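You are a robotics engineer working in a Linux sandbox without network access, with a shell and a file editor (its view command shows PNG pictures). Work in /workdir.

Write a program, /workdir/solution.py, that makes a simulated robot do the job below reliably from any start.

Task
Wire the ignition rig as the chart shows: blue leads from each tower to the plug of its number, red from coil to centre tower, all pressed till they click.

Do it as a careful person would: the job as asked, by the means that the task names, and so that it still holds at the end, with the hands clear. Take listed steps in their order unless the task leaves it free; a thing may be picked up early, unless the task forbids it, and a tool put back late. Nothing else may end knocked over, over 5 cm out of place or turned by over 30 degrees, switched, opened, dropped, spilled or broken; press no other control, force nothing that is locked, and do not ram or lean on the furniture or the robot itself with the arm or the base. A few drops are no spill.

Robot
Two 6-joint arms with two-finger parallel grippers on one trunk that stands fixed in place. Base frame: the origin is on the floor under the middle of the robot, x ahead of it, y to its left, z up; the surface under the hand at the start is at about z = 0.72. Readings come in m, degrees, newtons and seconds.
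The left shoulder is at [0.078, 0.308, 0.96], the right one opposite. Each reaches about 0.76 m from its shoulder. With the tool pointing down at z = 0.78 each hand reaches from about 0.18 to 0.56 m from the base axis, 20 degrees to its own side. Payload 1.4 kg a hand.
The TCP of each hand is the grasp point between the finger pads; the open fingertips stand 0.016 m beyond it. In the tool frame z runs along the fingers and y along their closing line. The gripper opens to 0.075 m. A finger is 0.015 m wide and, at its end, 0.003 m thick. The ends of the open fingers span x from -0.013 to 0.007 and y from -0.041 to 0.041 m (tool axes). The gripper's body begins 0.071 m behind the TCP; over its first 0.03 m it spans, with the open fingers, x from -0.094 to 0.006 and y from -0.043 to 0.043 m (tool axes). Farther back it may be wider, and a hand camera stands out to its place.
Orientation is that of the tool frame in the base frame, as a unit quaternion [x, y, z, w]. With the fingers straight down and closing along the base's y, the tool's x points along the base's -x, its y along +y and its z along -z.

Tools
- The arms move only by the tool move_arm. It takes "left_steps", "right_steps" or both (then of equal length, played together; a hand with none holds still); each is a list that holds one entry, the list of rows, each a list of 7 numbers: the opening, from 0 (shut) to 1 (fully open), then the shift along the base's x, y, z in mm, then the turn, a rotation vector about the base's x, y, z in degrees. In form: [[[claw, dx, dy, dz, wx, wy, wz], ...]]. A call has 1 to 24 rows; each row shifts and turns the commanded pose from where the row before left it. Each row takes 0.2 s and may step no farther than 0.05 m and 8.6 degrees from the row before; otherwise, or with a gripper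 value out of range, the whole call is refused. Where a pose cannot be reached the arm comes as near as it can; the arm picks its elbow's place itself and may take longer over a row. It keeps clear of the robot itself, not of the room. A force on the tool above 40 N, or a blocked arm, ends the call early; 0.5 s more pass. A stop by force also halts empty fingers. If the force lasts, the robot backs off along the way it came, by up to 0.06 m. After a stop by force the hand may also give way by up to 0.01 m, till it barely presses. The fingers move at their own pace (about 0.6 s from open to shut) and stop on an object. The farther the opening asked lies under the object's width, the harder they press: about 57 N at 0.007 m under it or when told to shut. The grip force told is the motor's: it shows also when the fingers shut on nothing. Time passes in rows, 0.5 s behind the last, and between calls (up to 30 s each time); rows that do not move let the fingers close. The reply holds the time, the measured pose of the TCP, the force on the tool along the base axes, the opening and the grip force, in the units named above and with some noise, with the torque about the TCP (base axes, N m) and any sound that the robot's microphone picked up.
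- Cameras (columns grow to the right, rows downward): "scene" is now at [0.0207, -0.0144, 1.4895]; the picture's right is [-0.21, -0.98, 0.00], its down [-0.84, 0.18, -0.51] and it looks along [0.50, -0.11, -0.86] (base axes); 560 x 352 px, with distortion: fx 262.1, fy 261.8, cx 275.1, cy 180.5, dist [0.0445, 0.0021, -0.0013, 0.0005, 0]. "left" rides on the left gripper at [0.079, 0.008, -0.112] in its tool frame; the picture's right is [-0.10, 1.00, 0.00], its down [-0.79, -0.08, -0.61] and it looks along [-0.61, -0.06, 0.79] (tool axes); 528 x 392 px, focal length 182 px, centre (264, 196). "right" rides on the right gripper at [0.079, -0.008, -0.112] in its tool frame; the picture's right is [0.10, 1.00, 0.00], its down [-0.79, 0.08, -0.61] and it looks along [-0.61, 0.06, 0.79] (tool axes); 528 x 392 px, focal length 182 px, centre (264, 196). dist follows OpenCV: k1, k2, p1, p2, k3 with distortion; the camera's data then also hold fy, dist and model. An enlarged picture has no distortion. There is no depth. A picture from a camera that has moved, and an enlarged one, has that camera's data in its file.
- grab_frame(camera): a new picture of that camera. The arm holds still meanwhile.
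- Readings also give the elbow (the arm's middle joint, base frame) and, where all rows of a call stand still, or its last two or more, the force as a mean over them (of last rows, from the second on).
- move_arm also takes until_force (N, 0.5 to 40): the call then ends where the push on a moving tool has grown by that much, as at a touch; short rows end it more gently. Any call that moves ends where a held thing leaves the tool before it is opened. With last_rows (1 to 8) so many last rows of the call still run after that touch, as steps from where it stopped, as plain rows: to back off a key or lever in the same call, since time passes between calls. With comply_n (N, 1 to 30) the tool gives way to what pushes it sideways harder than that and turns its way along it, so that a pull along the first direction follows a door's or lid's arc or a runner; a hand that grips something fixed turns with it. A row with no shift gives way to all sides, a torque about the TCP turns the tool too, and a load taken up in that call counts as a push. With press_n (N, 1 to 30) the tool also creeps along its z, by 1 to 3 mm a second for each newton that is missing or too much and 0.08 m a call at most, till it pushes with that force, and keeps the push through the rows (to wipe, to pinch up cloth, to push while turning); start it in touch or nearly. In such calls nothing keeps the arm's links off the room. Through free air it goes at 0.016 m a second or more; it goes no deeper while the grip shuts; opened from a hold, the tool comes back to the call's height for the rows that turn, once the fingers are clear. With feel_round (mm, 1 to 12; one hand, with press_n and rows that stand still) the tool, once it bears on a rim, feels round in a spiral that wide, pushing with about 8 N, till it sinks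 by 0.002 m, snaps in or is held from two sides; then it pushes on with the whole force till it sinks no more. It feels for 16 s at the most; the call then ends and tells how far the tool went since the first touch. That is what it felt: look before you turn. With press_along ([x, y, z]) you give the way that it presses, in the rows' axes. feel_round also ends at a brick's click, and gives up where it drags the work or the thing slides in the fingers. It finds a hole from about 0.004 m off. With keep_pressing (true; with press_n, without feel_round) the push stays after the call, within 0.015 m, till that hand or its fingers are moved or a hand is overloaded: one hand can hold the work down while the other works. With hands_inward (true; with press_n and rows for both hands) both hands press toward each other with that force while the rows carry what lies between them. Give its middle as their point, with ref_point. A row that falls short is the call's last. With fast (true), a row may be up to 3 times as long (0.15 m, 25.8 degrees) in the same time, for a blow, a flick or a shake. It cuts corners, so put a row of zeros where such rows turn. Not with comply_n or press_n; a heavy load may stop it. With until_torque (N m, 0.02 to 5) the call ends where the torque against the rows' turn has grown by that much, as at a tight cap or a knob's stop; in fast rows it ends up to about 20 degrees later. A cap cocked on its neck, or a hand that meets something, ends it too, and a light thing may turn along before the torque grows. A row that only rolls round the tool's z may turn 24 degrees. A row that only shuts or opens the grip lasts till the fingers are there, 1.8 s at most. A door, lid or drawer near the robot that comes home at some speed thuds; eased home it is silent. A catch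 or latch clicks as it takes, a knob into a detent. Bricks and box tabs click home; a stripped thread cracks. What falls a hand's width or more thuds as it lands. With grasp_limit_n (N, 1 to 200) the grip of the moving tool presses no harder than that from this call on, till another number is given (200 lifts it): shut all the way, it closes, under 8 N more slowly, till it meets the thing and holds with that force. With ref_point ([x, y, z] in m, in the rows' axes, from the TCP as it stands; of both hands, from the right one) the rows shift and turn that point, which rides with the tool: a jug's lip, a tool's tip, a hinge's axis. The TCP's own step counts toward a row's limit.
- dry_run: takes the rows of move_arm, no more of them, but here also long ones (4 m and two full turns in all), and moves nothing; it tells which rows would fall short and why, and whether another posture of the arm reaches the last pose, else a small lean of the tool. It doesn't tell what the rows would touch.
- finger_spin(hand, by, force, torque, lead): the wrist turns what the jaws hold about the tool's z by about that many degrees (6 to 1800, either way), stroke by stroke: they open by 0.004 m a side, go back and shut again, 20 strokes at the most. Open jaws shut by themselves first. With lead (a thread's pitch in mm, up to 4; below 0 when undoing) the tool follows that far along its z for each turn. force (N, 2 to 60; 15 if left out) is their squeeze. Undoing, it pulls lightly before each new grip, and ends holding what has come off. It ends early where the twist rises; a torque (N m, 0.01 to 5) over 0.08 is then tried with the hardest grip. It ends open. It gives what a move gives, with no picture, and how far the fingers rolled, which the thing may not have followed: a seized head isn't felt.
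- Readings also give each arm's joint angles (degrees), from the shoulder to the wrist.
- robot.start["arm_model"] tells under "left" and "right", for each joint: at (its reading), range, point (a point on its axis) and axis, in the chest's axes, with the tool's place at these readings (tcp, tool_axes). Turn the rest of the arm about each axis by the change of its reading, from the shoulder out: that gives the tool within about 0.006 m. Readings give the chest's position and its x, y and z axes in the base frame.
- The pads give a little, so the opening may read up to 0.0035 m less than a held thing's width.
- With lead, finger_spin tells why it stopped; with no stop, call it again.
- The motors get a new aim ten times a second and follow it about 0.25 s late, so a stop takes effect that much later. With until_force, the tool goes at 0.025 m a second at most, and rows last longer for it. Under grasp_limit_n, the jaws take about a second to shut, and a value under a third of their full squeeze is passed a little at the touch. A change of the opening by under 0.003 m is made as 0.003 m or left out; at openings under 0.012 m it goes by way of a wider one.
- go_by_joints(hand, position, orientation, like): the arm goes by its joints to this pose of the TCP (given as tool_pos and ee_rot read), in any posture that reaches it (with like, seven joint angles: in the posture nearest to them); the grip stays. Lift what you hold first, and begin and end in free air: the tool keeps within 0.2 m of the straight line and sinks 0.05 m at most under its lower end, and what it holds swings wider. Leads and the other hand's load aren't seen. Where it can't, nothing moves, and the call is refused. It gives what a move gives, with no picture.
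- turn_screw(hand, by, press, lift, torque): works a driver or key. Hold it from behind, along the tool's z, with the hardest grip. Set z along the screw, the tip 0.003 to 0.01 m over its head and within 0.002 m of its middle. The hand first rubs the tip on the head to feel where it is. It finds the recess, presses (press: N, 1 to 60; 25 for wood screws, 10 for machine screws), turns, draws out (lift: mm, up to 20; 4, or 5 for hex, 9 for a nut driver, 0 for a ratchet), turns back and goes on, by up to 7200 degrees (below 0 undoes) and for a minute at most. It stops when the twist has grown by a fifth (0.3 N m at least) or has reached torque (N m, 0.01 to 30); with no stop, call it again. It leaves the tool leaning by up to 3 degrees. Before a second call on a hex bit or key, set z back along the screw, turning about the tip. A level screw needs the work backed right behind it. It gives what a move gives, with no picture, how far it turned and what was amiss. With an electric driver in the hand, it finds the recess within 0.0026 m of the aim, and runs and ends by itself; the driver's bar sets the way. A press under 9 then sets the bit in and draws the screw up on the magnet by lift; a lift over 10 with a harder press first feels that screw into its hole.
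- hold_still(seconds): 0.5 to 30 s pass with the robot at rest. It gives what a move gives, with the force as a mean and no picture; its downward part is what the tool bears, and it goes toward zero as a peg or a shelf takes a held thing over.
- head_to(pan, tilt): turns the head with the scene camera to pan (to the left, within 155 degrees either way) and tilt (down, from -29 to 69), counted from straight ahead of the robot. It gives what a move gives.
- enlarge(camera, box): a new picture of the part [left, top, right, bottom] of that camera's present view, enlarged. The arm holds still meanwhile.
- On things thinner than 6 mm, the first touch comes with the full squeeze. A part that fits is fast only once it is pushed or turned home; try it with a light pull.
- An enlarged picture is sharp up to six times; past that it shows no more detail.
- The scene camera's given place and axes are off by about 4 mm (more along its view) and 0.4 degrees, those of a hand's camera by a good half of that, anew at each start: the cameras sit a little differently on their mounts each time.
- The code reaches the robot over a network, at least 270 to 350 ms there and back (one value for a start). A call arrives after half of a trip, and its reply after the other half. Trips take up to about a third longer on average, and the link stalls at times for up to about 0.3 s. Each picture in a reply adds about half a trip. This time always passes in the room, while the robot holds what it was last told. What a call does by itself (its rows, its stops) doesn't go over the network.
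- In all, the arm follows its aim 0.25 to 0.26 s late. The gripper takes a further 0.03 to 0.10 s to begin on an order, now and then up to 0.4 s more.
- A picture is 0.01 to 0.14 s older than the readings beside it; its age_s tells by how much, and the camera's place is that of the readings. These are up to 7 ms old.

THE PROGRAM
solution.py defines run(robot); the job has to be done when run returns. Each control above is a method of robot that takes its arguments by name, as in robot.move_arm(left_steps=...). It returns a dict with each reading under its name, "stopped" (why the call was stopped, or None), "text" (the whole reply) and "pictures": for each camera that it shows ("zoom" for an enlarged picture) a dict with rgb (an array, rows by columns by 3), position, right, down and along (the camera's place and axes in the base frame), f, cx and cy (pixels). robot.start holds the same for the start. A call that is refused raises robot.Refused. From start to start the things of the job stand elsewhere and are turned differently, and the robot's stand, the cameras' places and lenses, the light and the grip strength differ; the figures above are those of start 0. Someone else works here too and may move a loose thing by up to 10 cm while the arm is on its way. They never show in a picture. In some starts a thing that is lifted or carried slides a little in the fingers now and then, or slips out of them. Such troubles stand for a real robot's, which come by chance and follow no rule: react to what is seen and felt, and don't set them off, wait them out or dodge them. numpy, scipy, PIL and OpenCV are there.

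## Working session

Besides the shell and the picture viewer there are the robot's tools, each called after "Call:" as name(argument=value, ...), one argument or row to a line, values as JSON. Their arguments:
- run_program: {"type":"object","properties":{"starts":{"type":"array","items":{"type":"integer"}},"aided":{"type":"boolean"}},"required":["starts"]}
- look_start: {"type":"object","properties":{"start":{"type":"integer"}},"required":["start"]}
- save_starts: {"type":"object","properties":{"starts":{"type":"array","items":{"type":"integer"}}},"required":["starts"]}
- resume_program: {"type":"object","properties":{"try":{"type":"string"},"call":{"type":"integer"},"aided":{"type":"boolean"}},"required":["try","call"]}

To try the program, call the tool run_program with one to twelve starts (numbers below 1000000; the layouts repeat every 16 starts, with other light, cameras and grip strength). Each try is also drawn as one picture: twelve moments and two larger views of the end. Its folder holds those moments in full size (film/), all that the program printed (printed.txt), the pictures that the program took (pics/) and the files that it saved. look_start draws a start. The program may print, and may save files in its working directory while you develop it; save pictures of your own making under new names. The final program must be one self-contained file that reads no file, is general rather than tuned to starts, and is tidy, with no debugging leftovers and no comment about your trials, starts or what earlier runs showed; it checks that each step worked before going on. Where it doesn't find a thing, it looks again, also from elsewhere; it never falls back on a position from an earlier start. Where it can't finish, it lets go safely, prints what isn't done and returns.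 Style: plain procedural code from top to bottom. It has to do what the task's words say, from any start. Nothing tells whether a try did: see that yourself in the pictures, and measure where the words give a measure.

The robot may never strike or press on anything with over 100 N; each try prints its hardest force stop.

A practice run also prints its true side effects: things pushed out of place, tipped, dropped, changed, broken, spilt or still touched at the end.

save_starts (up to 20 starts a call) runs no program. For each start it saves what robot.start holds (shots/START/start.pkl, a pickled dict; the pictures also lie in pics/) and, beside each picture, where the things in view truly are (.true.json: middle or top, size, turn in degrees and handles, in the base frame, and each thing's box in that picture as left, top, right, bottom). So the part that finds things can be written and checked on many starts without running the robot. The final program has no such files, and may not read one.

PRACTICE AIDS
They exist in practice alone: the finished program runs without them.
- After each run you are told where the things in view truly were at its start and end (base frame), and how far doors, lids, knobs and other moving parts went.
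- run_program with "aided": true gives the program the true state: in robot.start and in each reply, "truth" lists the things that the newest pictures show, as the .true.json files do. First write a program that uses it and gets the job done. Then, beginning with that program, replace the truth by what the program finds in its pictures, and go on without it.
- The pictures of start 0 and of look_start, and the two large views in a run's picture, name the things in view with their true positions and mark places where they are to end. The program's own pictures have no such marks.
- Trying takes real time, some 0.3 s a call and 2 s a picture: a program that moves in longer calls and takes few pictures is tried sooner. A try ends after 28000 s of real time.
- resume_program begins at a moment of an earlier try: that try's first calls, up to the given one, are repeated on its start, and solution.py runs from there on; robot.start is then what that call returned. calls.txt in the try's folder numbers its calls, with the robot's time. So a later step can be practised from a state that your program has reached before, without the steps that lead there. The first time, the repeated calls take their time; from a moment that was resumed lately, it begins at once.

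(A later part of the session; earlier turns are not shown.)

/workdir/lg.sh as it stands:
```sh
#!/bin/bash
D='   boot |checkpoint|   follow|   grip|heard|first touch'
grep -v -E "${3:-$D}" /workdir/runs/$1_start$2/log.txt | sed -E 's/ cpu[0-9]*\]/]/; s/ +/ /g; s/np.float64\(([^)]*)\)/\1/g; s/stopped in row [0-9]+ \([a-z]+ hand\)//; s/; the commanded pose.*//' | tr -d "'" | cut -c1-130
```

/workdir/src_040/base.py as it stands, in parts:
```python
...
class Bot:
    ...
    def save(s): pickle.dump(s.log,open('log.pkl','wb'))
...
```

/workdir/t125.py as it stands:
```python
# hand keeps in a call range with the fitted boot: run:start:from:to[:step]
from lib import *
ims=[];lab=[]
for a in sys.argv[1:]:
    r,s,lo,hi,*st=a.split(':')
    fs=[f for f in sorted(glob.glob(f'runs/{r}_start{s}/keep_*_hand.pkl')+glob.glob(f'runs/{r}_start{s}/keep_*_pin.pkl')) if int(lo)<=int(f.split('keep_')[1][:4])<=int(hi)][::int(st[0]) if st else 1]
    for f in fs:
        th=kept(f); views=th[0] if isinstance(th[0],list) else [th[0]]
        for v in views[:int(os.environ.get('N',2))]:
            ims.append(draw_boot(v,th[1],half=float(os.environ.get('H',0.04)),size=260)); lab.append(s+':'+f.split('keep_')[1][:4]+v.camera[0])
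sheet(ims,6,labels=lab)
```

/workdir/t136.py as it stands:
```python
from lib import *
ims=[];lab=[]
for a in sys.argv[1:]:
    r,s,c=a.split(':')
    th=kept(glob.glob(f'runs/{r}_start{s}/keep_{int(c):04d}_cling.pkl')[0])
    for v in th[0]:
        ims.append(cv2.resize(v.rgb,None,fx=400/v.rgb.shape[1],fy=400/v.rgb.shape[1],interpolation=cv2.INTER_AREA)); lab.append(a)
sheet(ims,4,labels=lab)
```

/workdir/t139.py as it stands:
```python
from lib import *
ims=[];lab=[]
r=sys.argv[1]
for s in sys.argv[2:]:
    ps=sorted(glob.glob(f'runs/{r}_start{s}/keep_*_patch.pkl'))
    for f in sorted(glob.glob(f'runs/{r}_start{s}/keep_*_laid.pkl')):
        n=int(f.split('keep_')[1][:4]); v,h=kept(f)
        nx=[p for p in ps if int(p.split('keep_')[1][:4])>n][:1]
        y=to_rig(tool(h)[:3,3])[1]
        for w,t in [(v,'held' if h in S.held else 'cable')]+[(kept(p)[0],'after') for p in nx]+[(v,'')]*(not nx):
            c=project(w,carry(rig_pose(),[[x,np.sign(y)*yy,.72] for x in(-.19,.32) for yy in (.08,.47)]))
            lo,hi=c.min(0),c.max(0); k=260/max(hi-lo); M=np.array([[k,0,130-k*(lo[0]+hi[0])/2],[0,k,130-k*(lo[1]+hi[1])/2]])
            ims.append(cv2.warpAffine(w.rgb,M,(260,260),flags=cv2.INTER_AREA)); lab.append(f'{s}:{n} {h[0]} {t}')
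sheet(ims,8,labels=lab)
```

View /workdir/v/a.png

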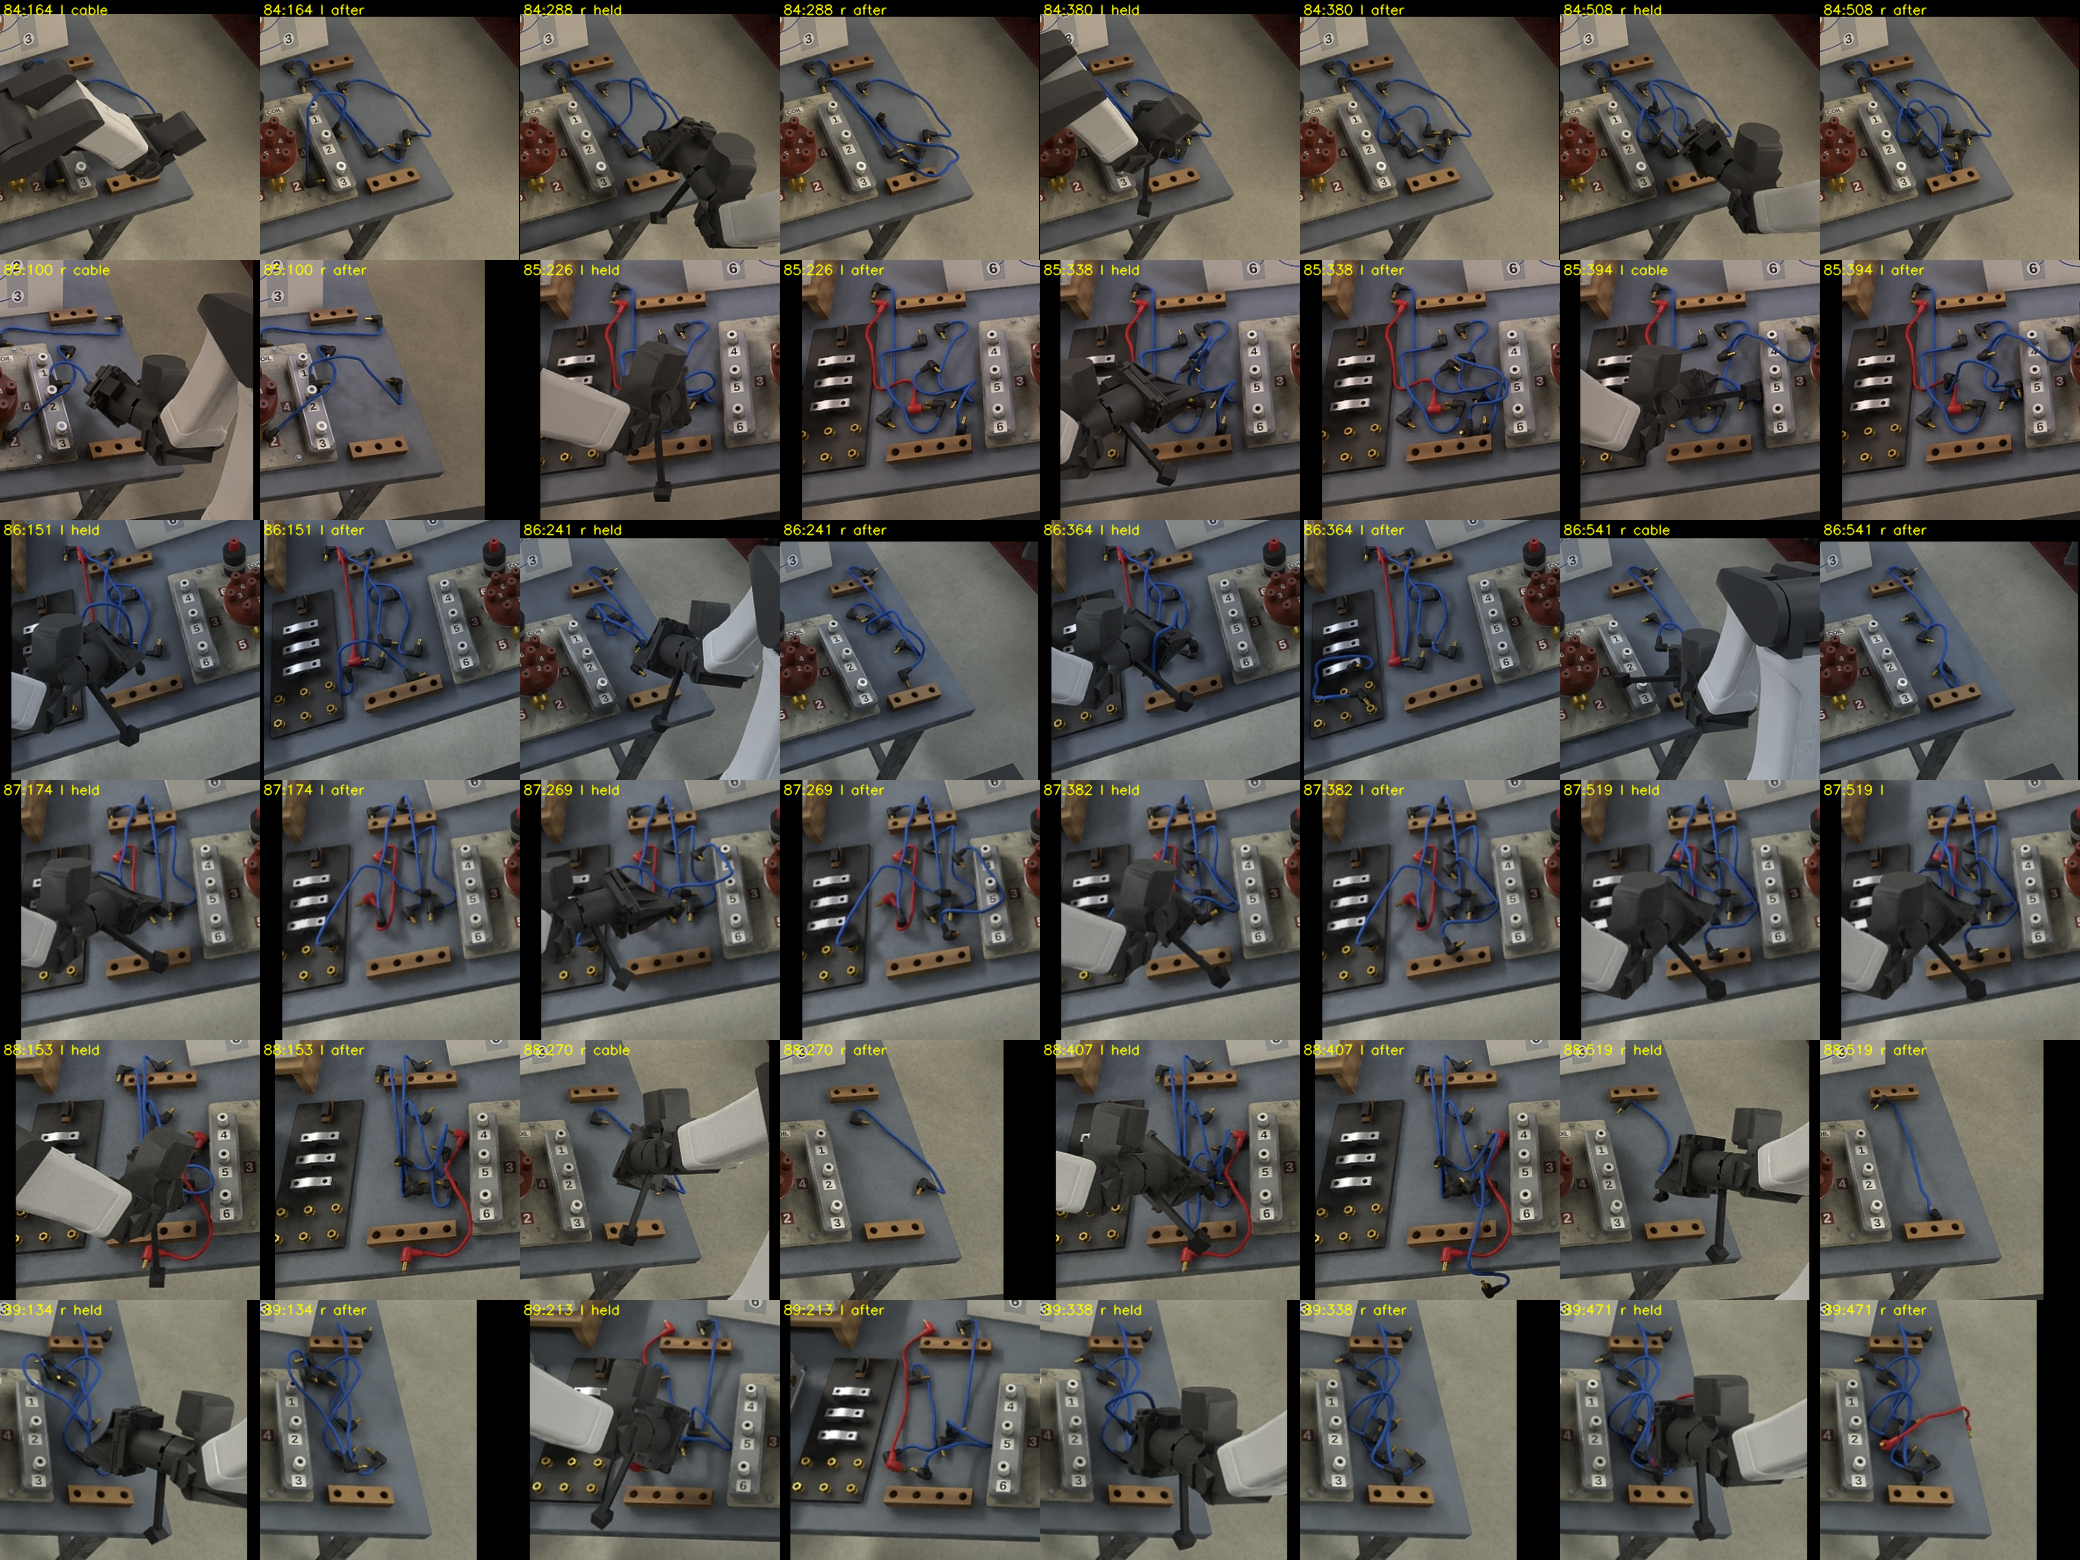

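```bash
cd /workdir; python3 t139.py 041 90 91 92 93 94 95; python3 - <<'E'
from PIL import Image
i=Image.open('/workdir/v/a.png'); i.resize((i.width*4//5,i.height*4//5),Image.LANCZOS).save('/workdir/v/a.png')
E
```

```text
(no output)
```

View /workdir/v/a.png

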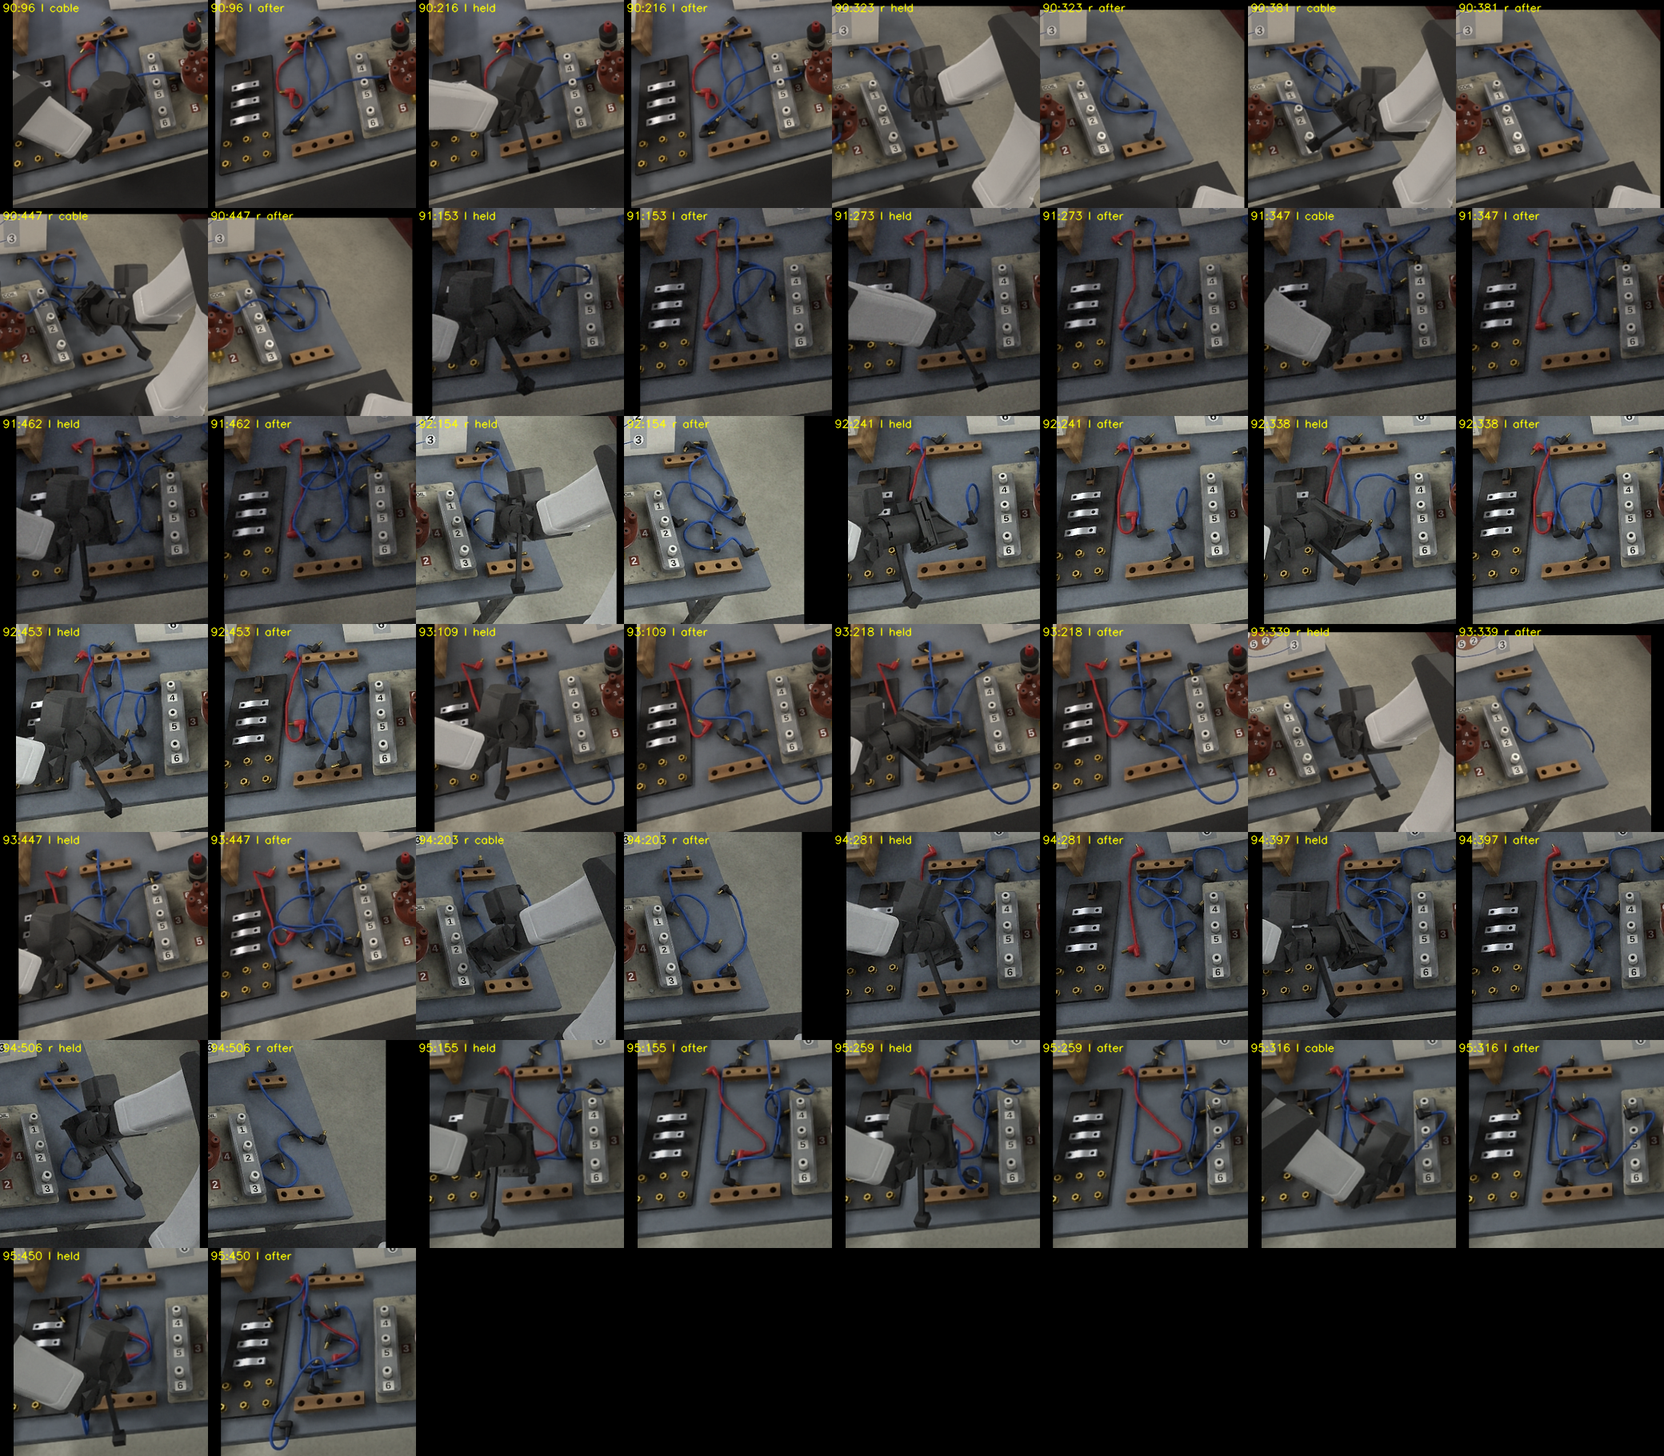

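```bash
cd /workdir; ./lg.sh 041 88 '   boot |checkpoint|   follow' | awk -F'[][ ]' '$2>=140 && $2<=192'; ./lg.sh 041 93 '   boot |checkpoint|   follow' | awk -F'[][ ]' '$2>=333 && $2<=346'; ls runs/041_start88/keep_*cling* ; python3 t136.py 041:88:$(ls runs/041_start88/keep_*cling* | head -1 | sed -E 's/.*keep_0*([0-9]+)_.*/\1/') 041:86:376 041:86:384 041:86:392
```

```text
[141 302s] closed 0.0118
[147 314s] grip left [0.72 0.44] [ 2.4 -0.4 0.3] [-4. 0. 1.]
[147 314s] regripped [ 36. -30. -6.] 0.0104
[147 314s] lay down left [0.05 0.22 0.77] 181.0 220.0 0.035 1500
[153 332s] come away left
[165 362s] clings 4 []
[179 396s] options [0.05 0.22] [(b, 9.1), (b, 17.7), (b, 9.0), (b, 14.2), (b, 8.5), (b, 11.7), (b, 8.5), (r, 10.8)]
[191 422s] options [ 0.11 -0.26] [(b, 1.0), (b, 6.2)]
[191 422s] pick right blue 1.0 [ 0.12 -0.23 0.74]
[333 711s] grip right [0.48 0.69] [-1.7 0.6 2.3] [-0. 3. -3.]
[333 711s] regripped [ 11. -22. 2.] 0.0101
[333 711s] lay down right [ 0.05 -0.21 0.77] 53.0 161.0 0.031 1500
[339 732s] come away right
[343 747s] way 599 0.029
[343 747s] way 599 0.037
[343 747s] way 599 0.036
[343 747s] way 599 0.034
[343 747s] way 599 0.034
[343 747s] way 599 0.034
[344 747s] clings 1 [0. 0. 0. 0. 0. 0. 0. 0. 0. 0. 0. 0. 0. 0. 0. 0. 0. 0. 0. 0. 0. 0. 0.]
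runs/041_start88/keep_0165_cling.pkl
runs/041_start88/keep_0281_cling.pkl
runs/041_start88/keep_0289_cling.pkl
runs/041_start88/keep_0419_cling.pkl
runs/041_start88/keep_0427_cling.pkl
runs/041_start88/keep_0530_cling.pkl
```

View /workdir/v/a.png

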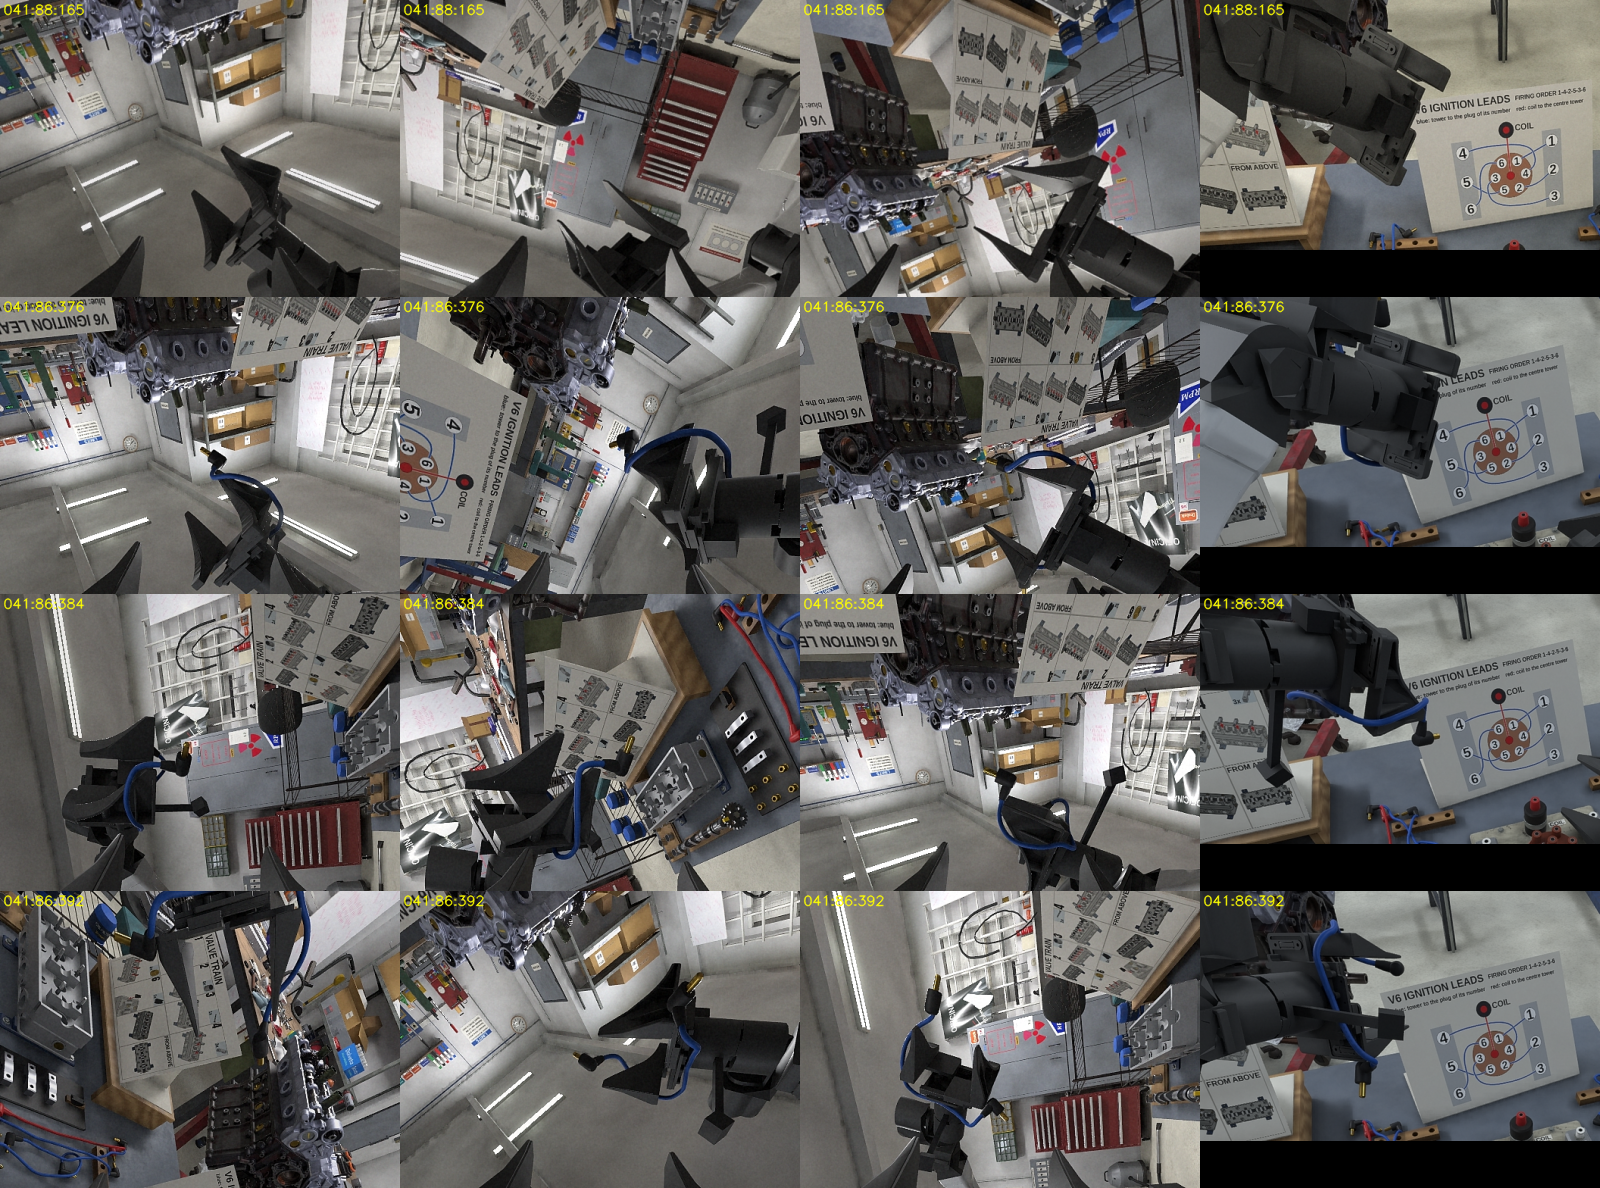

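```bash
cd /workdir; p(){ echo "== $1"; ./lg.sh 041 $1 '   boot |checkpoint|  way' | awk -F'[][ ]' -v a=$2 -v b=$3 '$2>=a && $2<=b'; }; p 88 240 270; p 84 111 160; p 86 465 540; p 94 119 199
```

```text
== 88
[240 519s] take None
[240 519s] regrip left False cost 2.5 [-100. 8. -20.] [30. 20.] [-0.9 0.4 -0.1]
[245 536s] follow [0.76 0.64] [ 0.6 -3.4 -0.5] [ -4. -2. -35.]
[247 536s] follow [0.75 0.65] [-0.6 0.1 0.2] [ 0. -0. 0.]
[251 543s] follow [0.73 0.03] [ 2.4 5.3 -1.4] [-1. 2. 5.]
[253 543s] follow [0.68 0.07] [-0.9 0.6 0.1] [2. 3. 8.]
[259 552s] closed 0.0056
[261 559s] STOP : the held thing left the tool
[261 559s] turned : the held thing left the tool
[264 568s] {heard: thud}
[265 569s] lay down right [ 0.05 -0.2 0.77] 7.0 232.0 0.033 1500
[270 583s] come away right
== 84
[111 252s] take None
[111 252s] regrip right False cost 2.3 [179. 4. 1.] [-50. 20.] [-0.9 -0.4 -0.1]
[115 260s] follow [0.63 0.45] [ 3.2 0.9 -3.4] [-2. 2. -2.]
[117 260s] follow [0.66 0.43] [0.8 0.7 0.8] [-0. 0. -0.]
[121 266s] follow [0.66] [ 1. -0.2 0.2] [-0. 1. -3.]
[124 271s] closed 0.0048
[126 277s] turned None 0.0045 [-3. 3. -2.]
[128 278s] follow [0.61] [-6.1 -5.2 -3.1] [ -5. -11. 5.]
[129 278s] follow [0.61] [-0.3 0.3 0.2] [1. 0. 0.]
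[129 278s] again True [ 1. -13.7 0.3]
[131 283s] STOP : the held thing left the tool
[131 283s] {heard: thud, thud}
[132 284s] closed 0.0
[134 286s] follow [0.19] [5.4 7.9 4.7] [-28. -2. 5.]
[135 286s] follow [0.2] [-3.8 3.1 -3.7] [-36. -20. -34.]
[136 286s] follow [0.22] [ 3.9 11.3 8.5] [-28. -11. 9.]
[137 286s] follow [0.1] [ 9.8 18.8 -14.6] [-26. 13. 17.]
[138 286s] follow [0.3] [ 42.3 -11.8 10.3] [-44. 35. 6.]
[138 286s] again False [-1.5 0.2 4.2]
[141 292s] closed 0.0
[143 294s] follow [0.15] [7.4 8.8 1.6] [-29. 12. -3.]
[144 294s] follow [0.11] [ 0.4 -1.6 -16.2] [-24. 11. 6.]
[145 294s] follow [0.24] [ 7.8 -8.2 -20.7] [-32. -16. -21.]
[146 294s] follow [0.24] [24.7 -1.4 19.1] [ 47. -29. -60.]
[147 294s] follow [0.32] [ 42.5 -11.8 10.1] [-41. 37. 6.]
[147 294s] again False [-0.6 2. -0.2]
[149 300s] closed 0.0
[152 302s] follow [0.11] [ 0. 3.2 -5.5] [-6. 2. 13.]
[153 302s] follow [0.16] [ 2.1 1.9 -5.2] [-19. -11. 14.]
[154 302s] follow [0.29] [-2.6 5.8 1.7] [-39. -30. 7.]
[155 302s] follow [0.18] [ 31. -15.4 3.4] [ 18. -27. -2.]
[156 302s] follow [0.21] [ -8.3 23.3 -22.9] [-36. 11. -5.]
[159 314s] lay down left [ 0.06 -0.2 0.79] 87.0 88.0 0.034 1500
== 86
[465 992s] take None
[465 992s] regrip left False cost 2.8 [-80. -0. -1.] [50. 10.] [-0.9 0.4 -0.1]
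[469 1001s] follow [0.75 0.65] [0.5 4.2 2.1] [ 5. 0. -0.]
[471 1001s] follow [0.73 0.63] [-0.7 0.3 0.2] [ 0. 0. -1.]
[475 1007s] follow [0.7] [-1.3 0.8 2.2] [ 3. 1. -36.]
[476 1007s] follow [0.71] [ 0.9 0.3 -0.6] [ 0. 1. -1.]
[482 1016s] closed 0.0066
[484 1022s] turned None 0.0064 [-0. 6. -6.]
[486 1023s] follow [0.78] [ 4.3 10.1 -11.9] [4. 4. 3.]
[488 1023s] follow [0.78 0.78] [ 3.7 -2.2 -0.3] [-5. -4. 35.]
[490 1023s] follow [0.84 0.75] [-0.1 1.3 0.3] [ 0. -1. 4.]
[490 1023s] again True [ -8.7 11.1 -89.8]
[491 1028s] STOP : the force on the tool passed its limit at 47 N (the readings are fro
[492 1028s] air stop [ 3. -6. 2.] [ 1. 6. -7.]
[493 1030s] closed 0.0
[497 1032s] follow [ 0.06 -0.01 -0.05] [-0.7 -2.2 8.5] [ -2. -8. -38.]
[500 1032s] follow [0.51 0.67 0.82] [17.7 23.7 9.6] [ 6. -10. -3.]
[503 1032s] follow [0.52 0.68 0.89] [-0.6 0.9 0.3] [-1. 0. -2.]
[503 1032s] again True [ -18.2 -23.1 -124.1]
[504 1041s] STOP : the force on the tool passed its limit at 47 N (the readings are fro
[505 1041s] air stop [-0. -8. 3.] [ 3. 8. -3.]
[506 1042s] closed 0.0
[510 1045s] follow [0.12 0.78 0.87] [18.5 21.1 7.2] [ 9. -2. -5.]
[513 1045s] follow [0.08 0.79 0.8 ] [18.6 19.9 7.1] [ 7. -1. -8.]
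[516 1045s] follow [0.09 0.75 0.81] [19. 20.1 7.4] [ 7. -2. -5.]
[519 1045s] follow [0.09 0.79 0.84] [16.2 24.8 8.5] [ 7. -2. -7.]
[522 1045s] follow [0.1 0.78 0.8 ] [16.8 24.2 8.2] [ 6. -3. -5.]
[522 1045s] again False [ -15.2 -31.4 -110.8]
[523 1058s] STOP : the force on the tool passed its limit at 46 N (the readings are fro
[524 1058s] air stop [ 2. -10. 2.] [ 0. 4. -9.]
[525 1059s] closed 0.0
[528 1063s] follow [0.] [ 2. 5.9 -0.9] [-0. -3. -9.]
[529 1063s] follow [0.07] [-19.1 -22.9 -6.8] [ 4. 8. -3.]
[530 1063s] follow [0.06] [ 1.5 -28.1 -8.1] [ 4. 11. -0.]
[531 1063s] follow [0.08] [-28.9 -21. -5.7] [ 2. -17. -13.]
[532 1063s] follow [0.06] [-26.4 -20.8 -4.6] [10. 9. 1.]
[536 1077s] lay down right [ 0.04 -0.2 0.79] 7.0 174.0 0.032 1241
== 94
[119 271s] take None
[119 271s] regrip left False cost 2.1 [138. 7. 19.] [30. 20.] [-0.9 0. -0.3]
[124 289s] follow [0.46 0.64] [-0.7 0.9 1.2] [ 2. -0. 1.]
[130 295s] follow [0.58 0.74] [ 1.8 -1.9 -0.3] [ 0. -0. 20.]
[132 295s] follow [0.57 0.72] [ 0.2 -0.1 0.3] [ 0. 0. -0.]
[136 303s] closed 0.006
[138 310s] turned None 0.006 [-2. -1. -3.]
[141 311s] follow [0.61 0.34] [-1.8 -1.8 -5.2] [ 2. -2. -18.]
[143 311s] follow [0.53 0.38] [ 0.1 0.4 -0.4] [ 1. 1. -2.]
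[143 311s] again True [ -7. 6.7 -14.3]
[145 317s] closed 0.0172
[148 318s] follow [0.13 0.43] [-0.1 0.8 6.1] [-0. 1. 2.]
[150 318s] follow [0.13 0.43] [2.3 1.8 5.4] [1. 1. 2.]
[152 318s] follow [0.13 0.42] [1. 1.1 6. ] [-0. 1. 2.]
[154 318s] follow [0.16 0.26] [11.7 2.1 3.4] [18. 1. 8.]
[156 318s] follow [0.15 0.43] [1.2 1.3 6.1] [-1. 0. 1.]
[156 318s] again False [ 3.1 4.6 -12.2]
[162 332s] closed 0.0179
[165 333s] follow [0.09 0.46] [-0.9 1.5 7.2] [-0. -1. 1.]
[167 333s] follow [0.03 0.42] [8.1 2.1 5.4] [-0. 0. -1.]
[169 333s] follow [0.1 0.48] [-2.3 1.3 7.8] [-0. -0. 1.]
[171 333s] follow [0.06 0.45] [-0.3 2.3 7.1] [-1. -1. 0.]
[173 333s] follow [0.04 0.42] [7.3 1.4 4.4] [ 1. 1. -9.]
[173 333s] again False [ 9.7 6.7 -10.9]
[179 347s] closed 0.018
[183 350s] follow [0.47 0.51] [-2. -1.2 -3.9] [ 1. -4. -20.]
[185 350s] follow [0.49 0.5 ] [-1. -0.6 0.7] [-0. -0. -1.]
[192 358s] follow [0.48 0.5 ] [-0.8 -0.7 -0.2] [ 1. -0. 0.]
[194 362s] closed 0.0
[198 372s] lay down right [ 0.05 -0.21 0.77] 117.0 191.0 0.033 1500
```

```bash
cd /workdir; N=2 H=0.06 python3 t125.py 041:88:240:262 041:84:111:140 041:86:465:500 2>&1 | tail -3; python3 - <<'E'
from PIL import Image
i=Image.open('/workdir/v/a.png'); print(i.size)
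E
```

```text
(1560, 1560)
```

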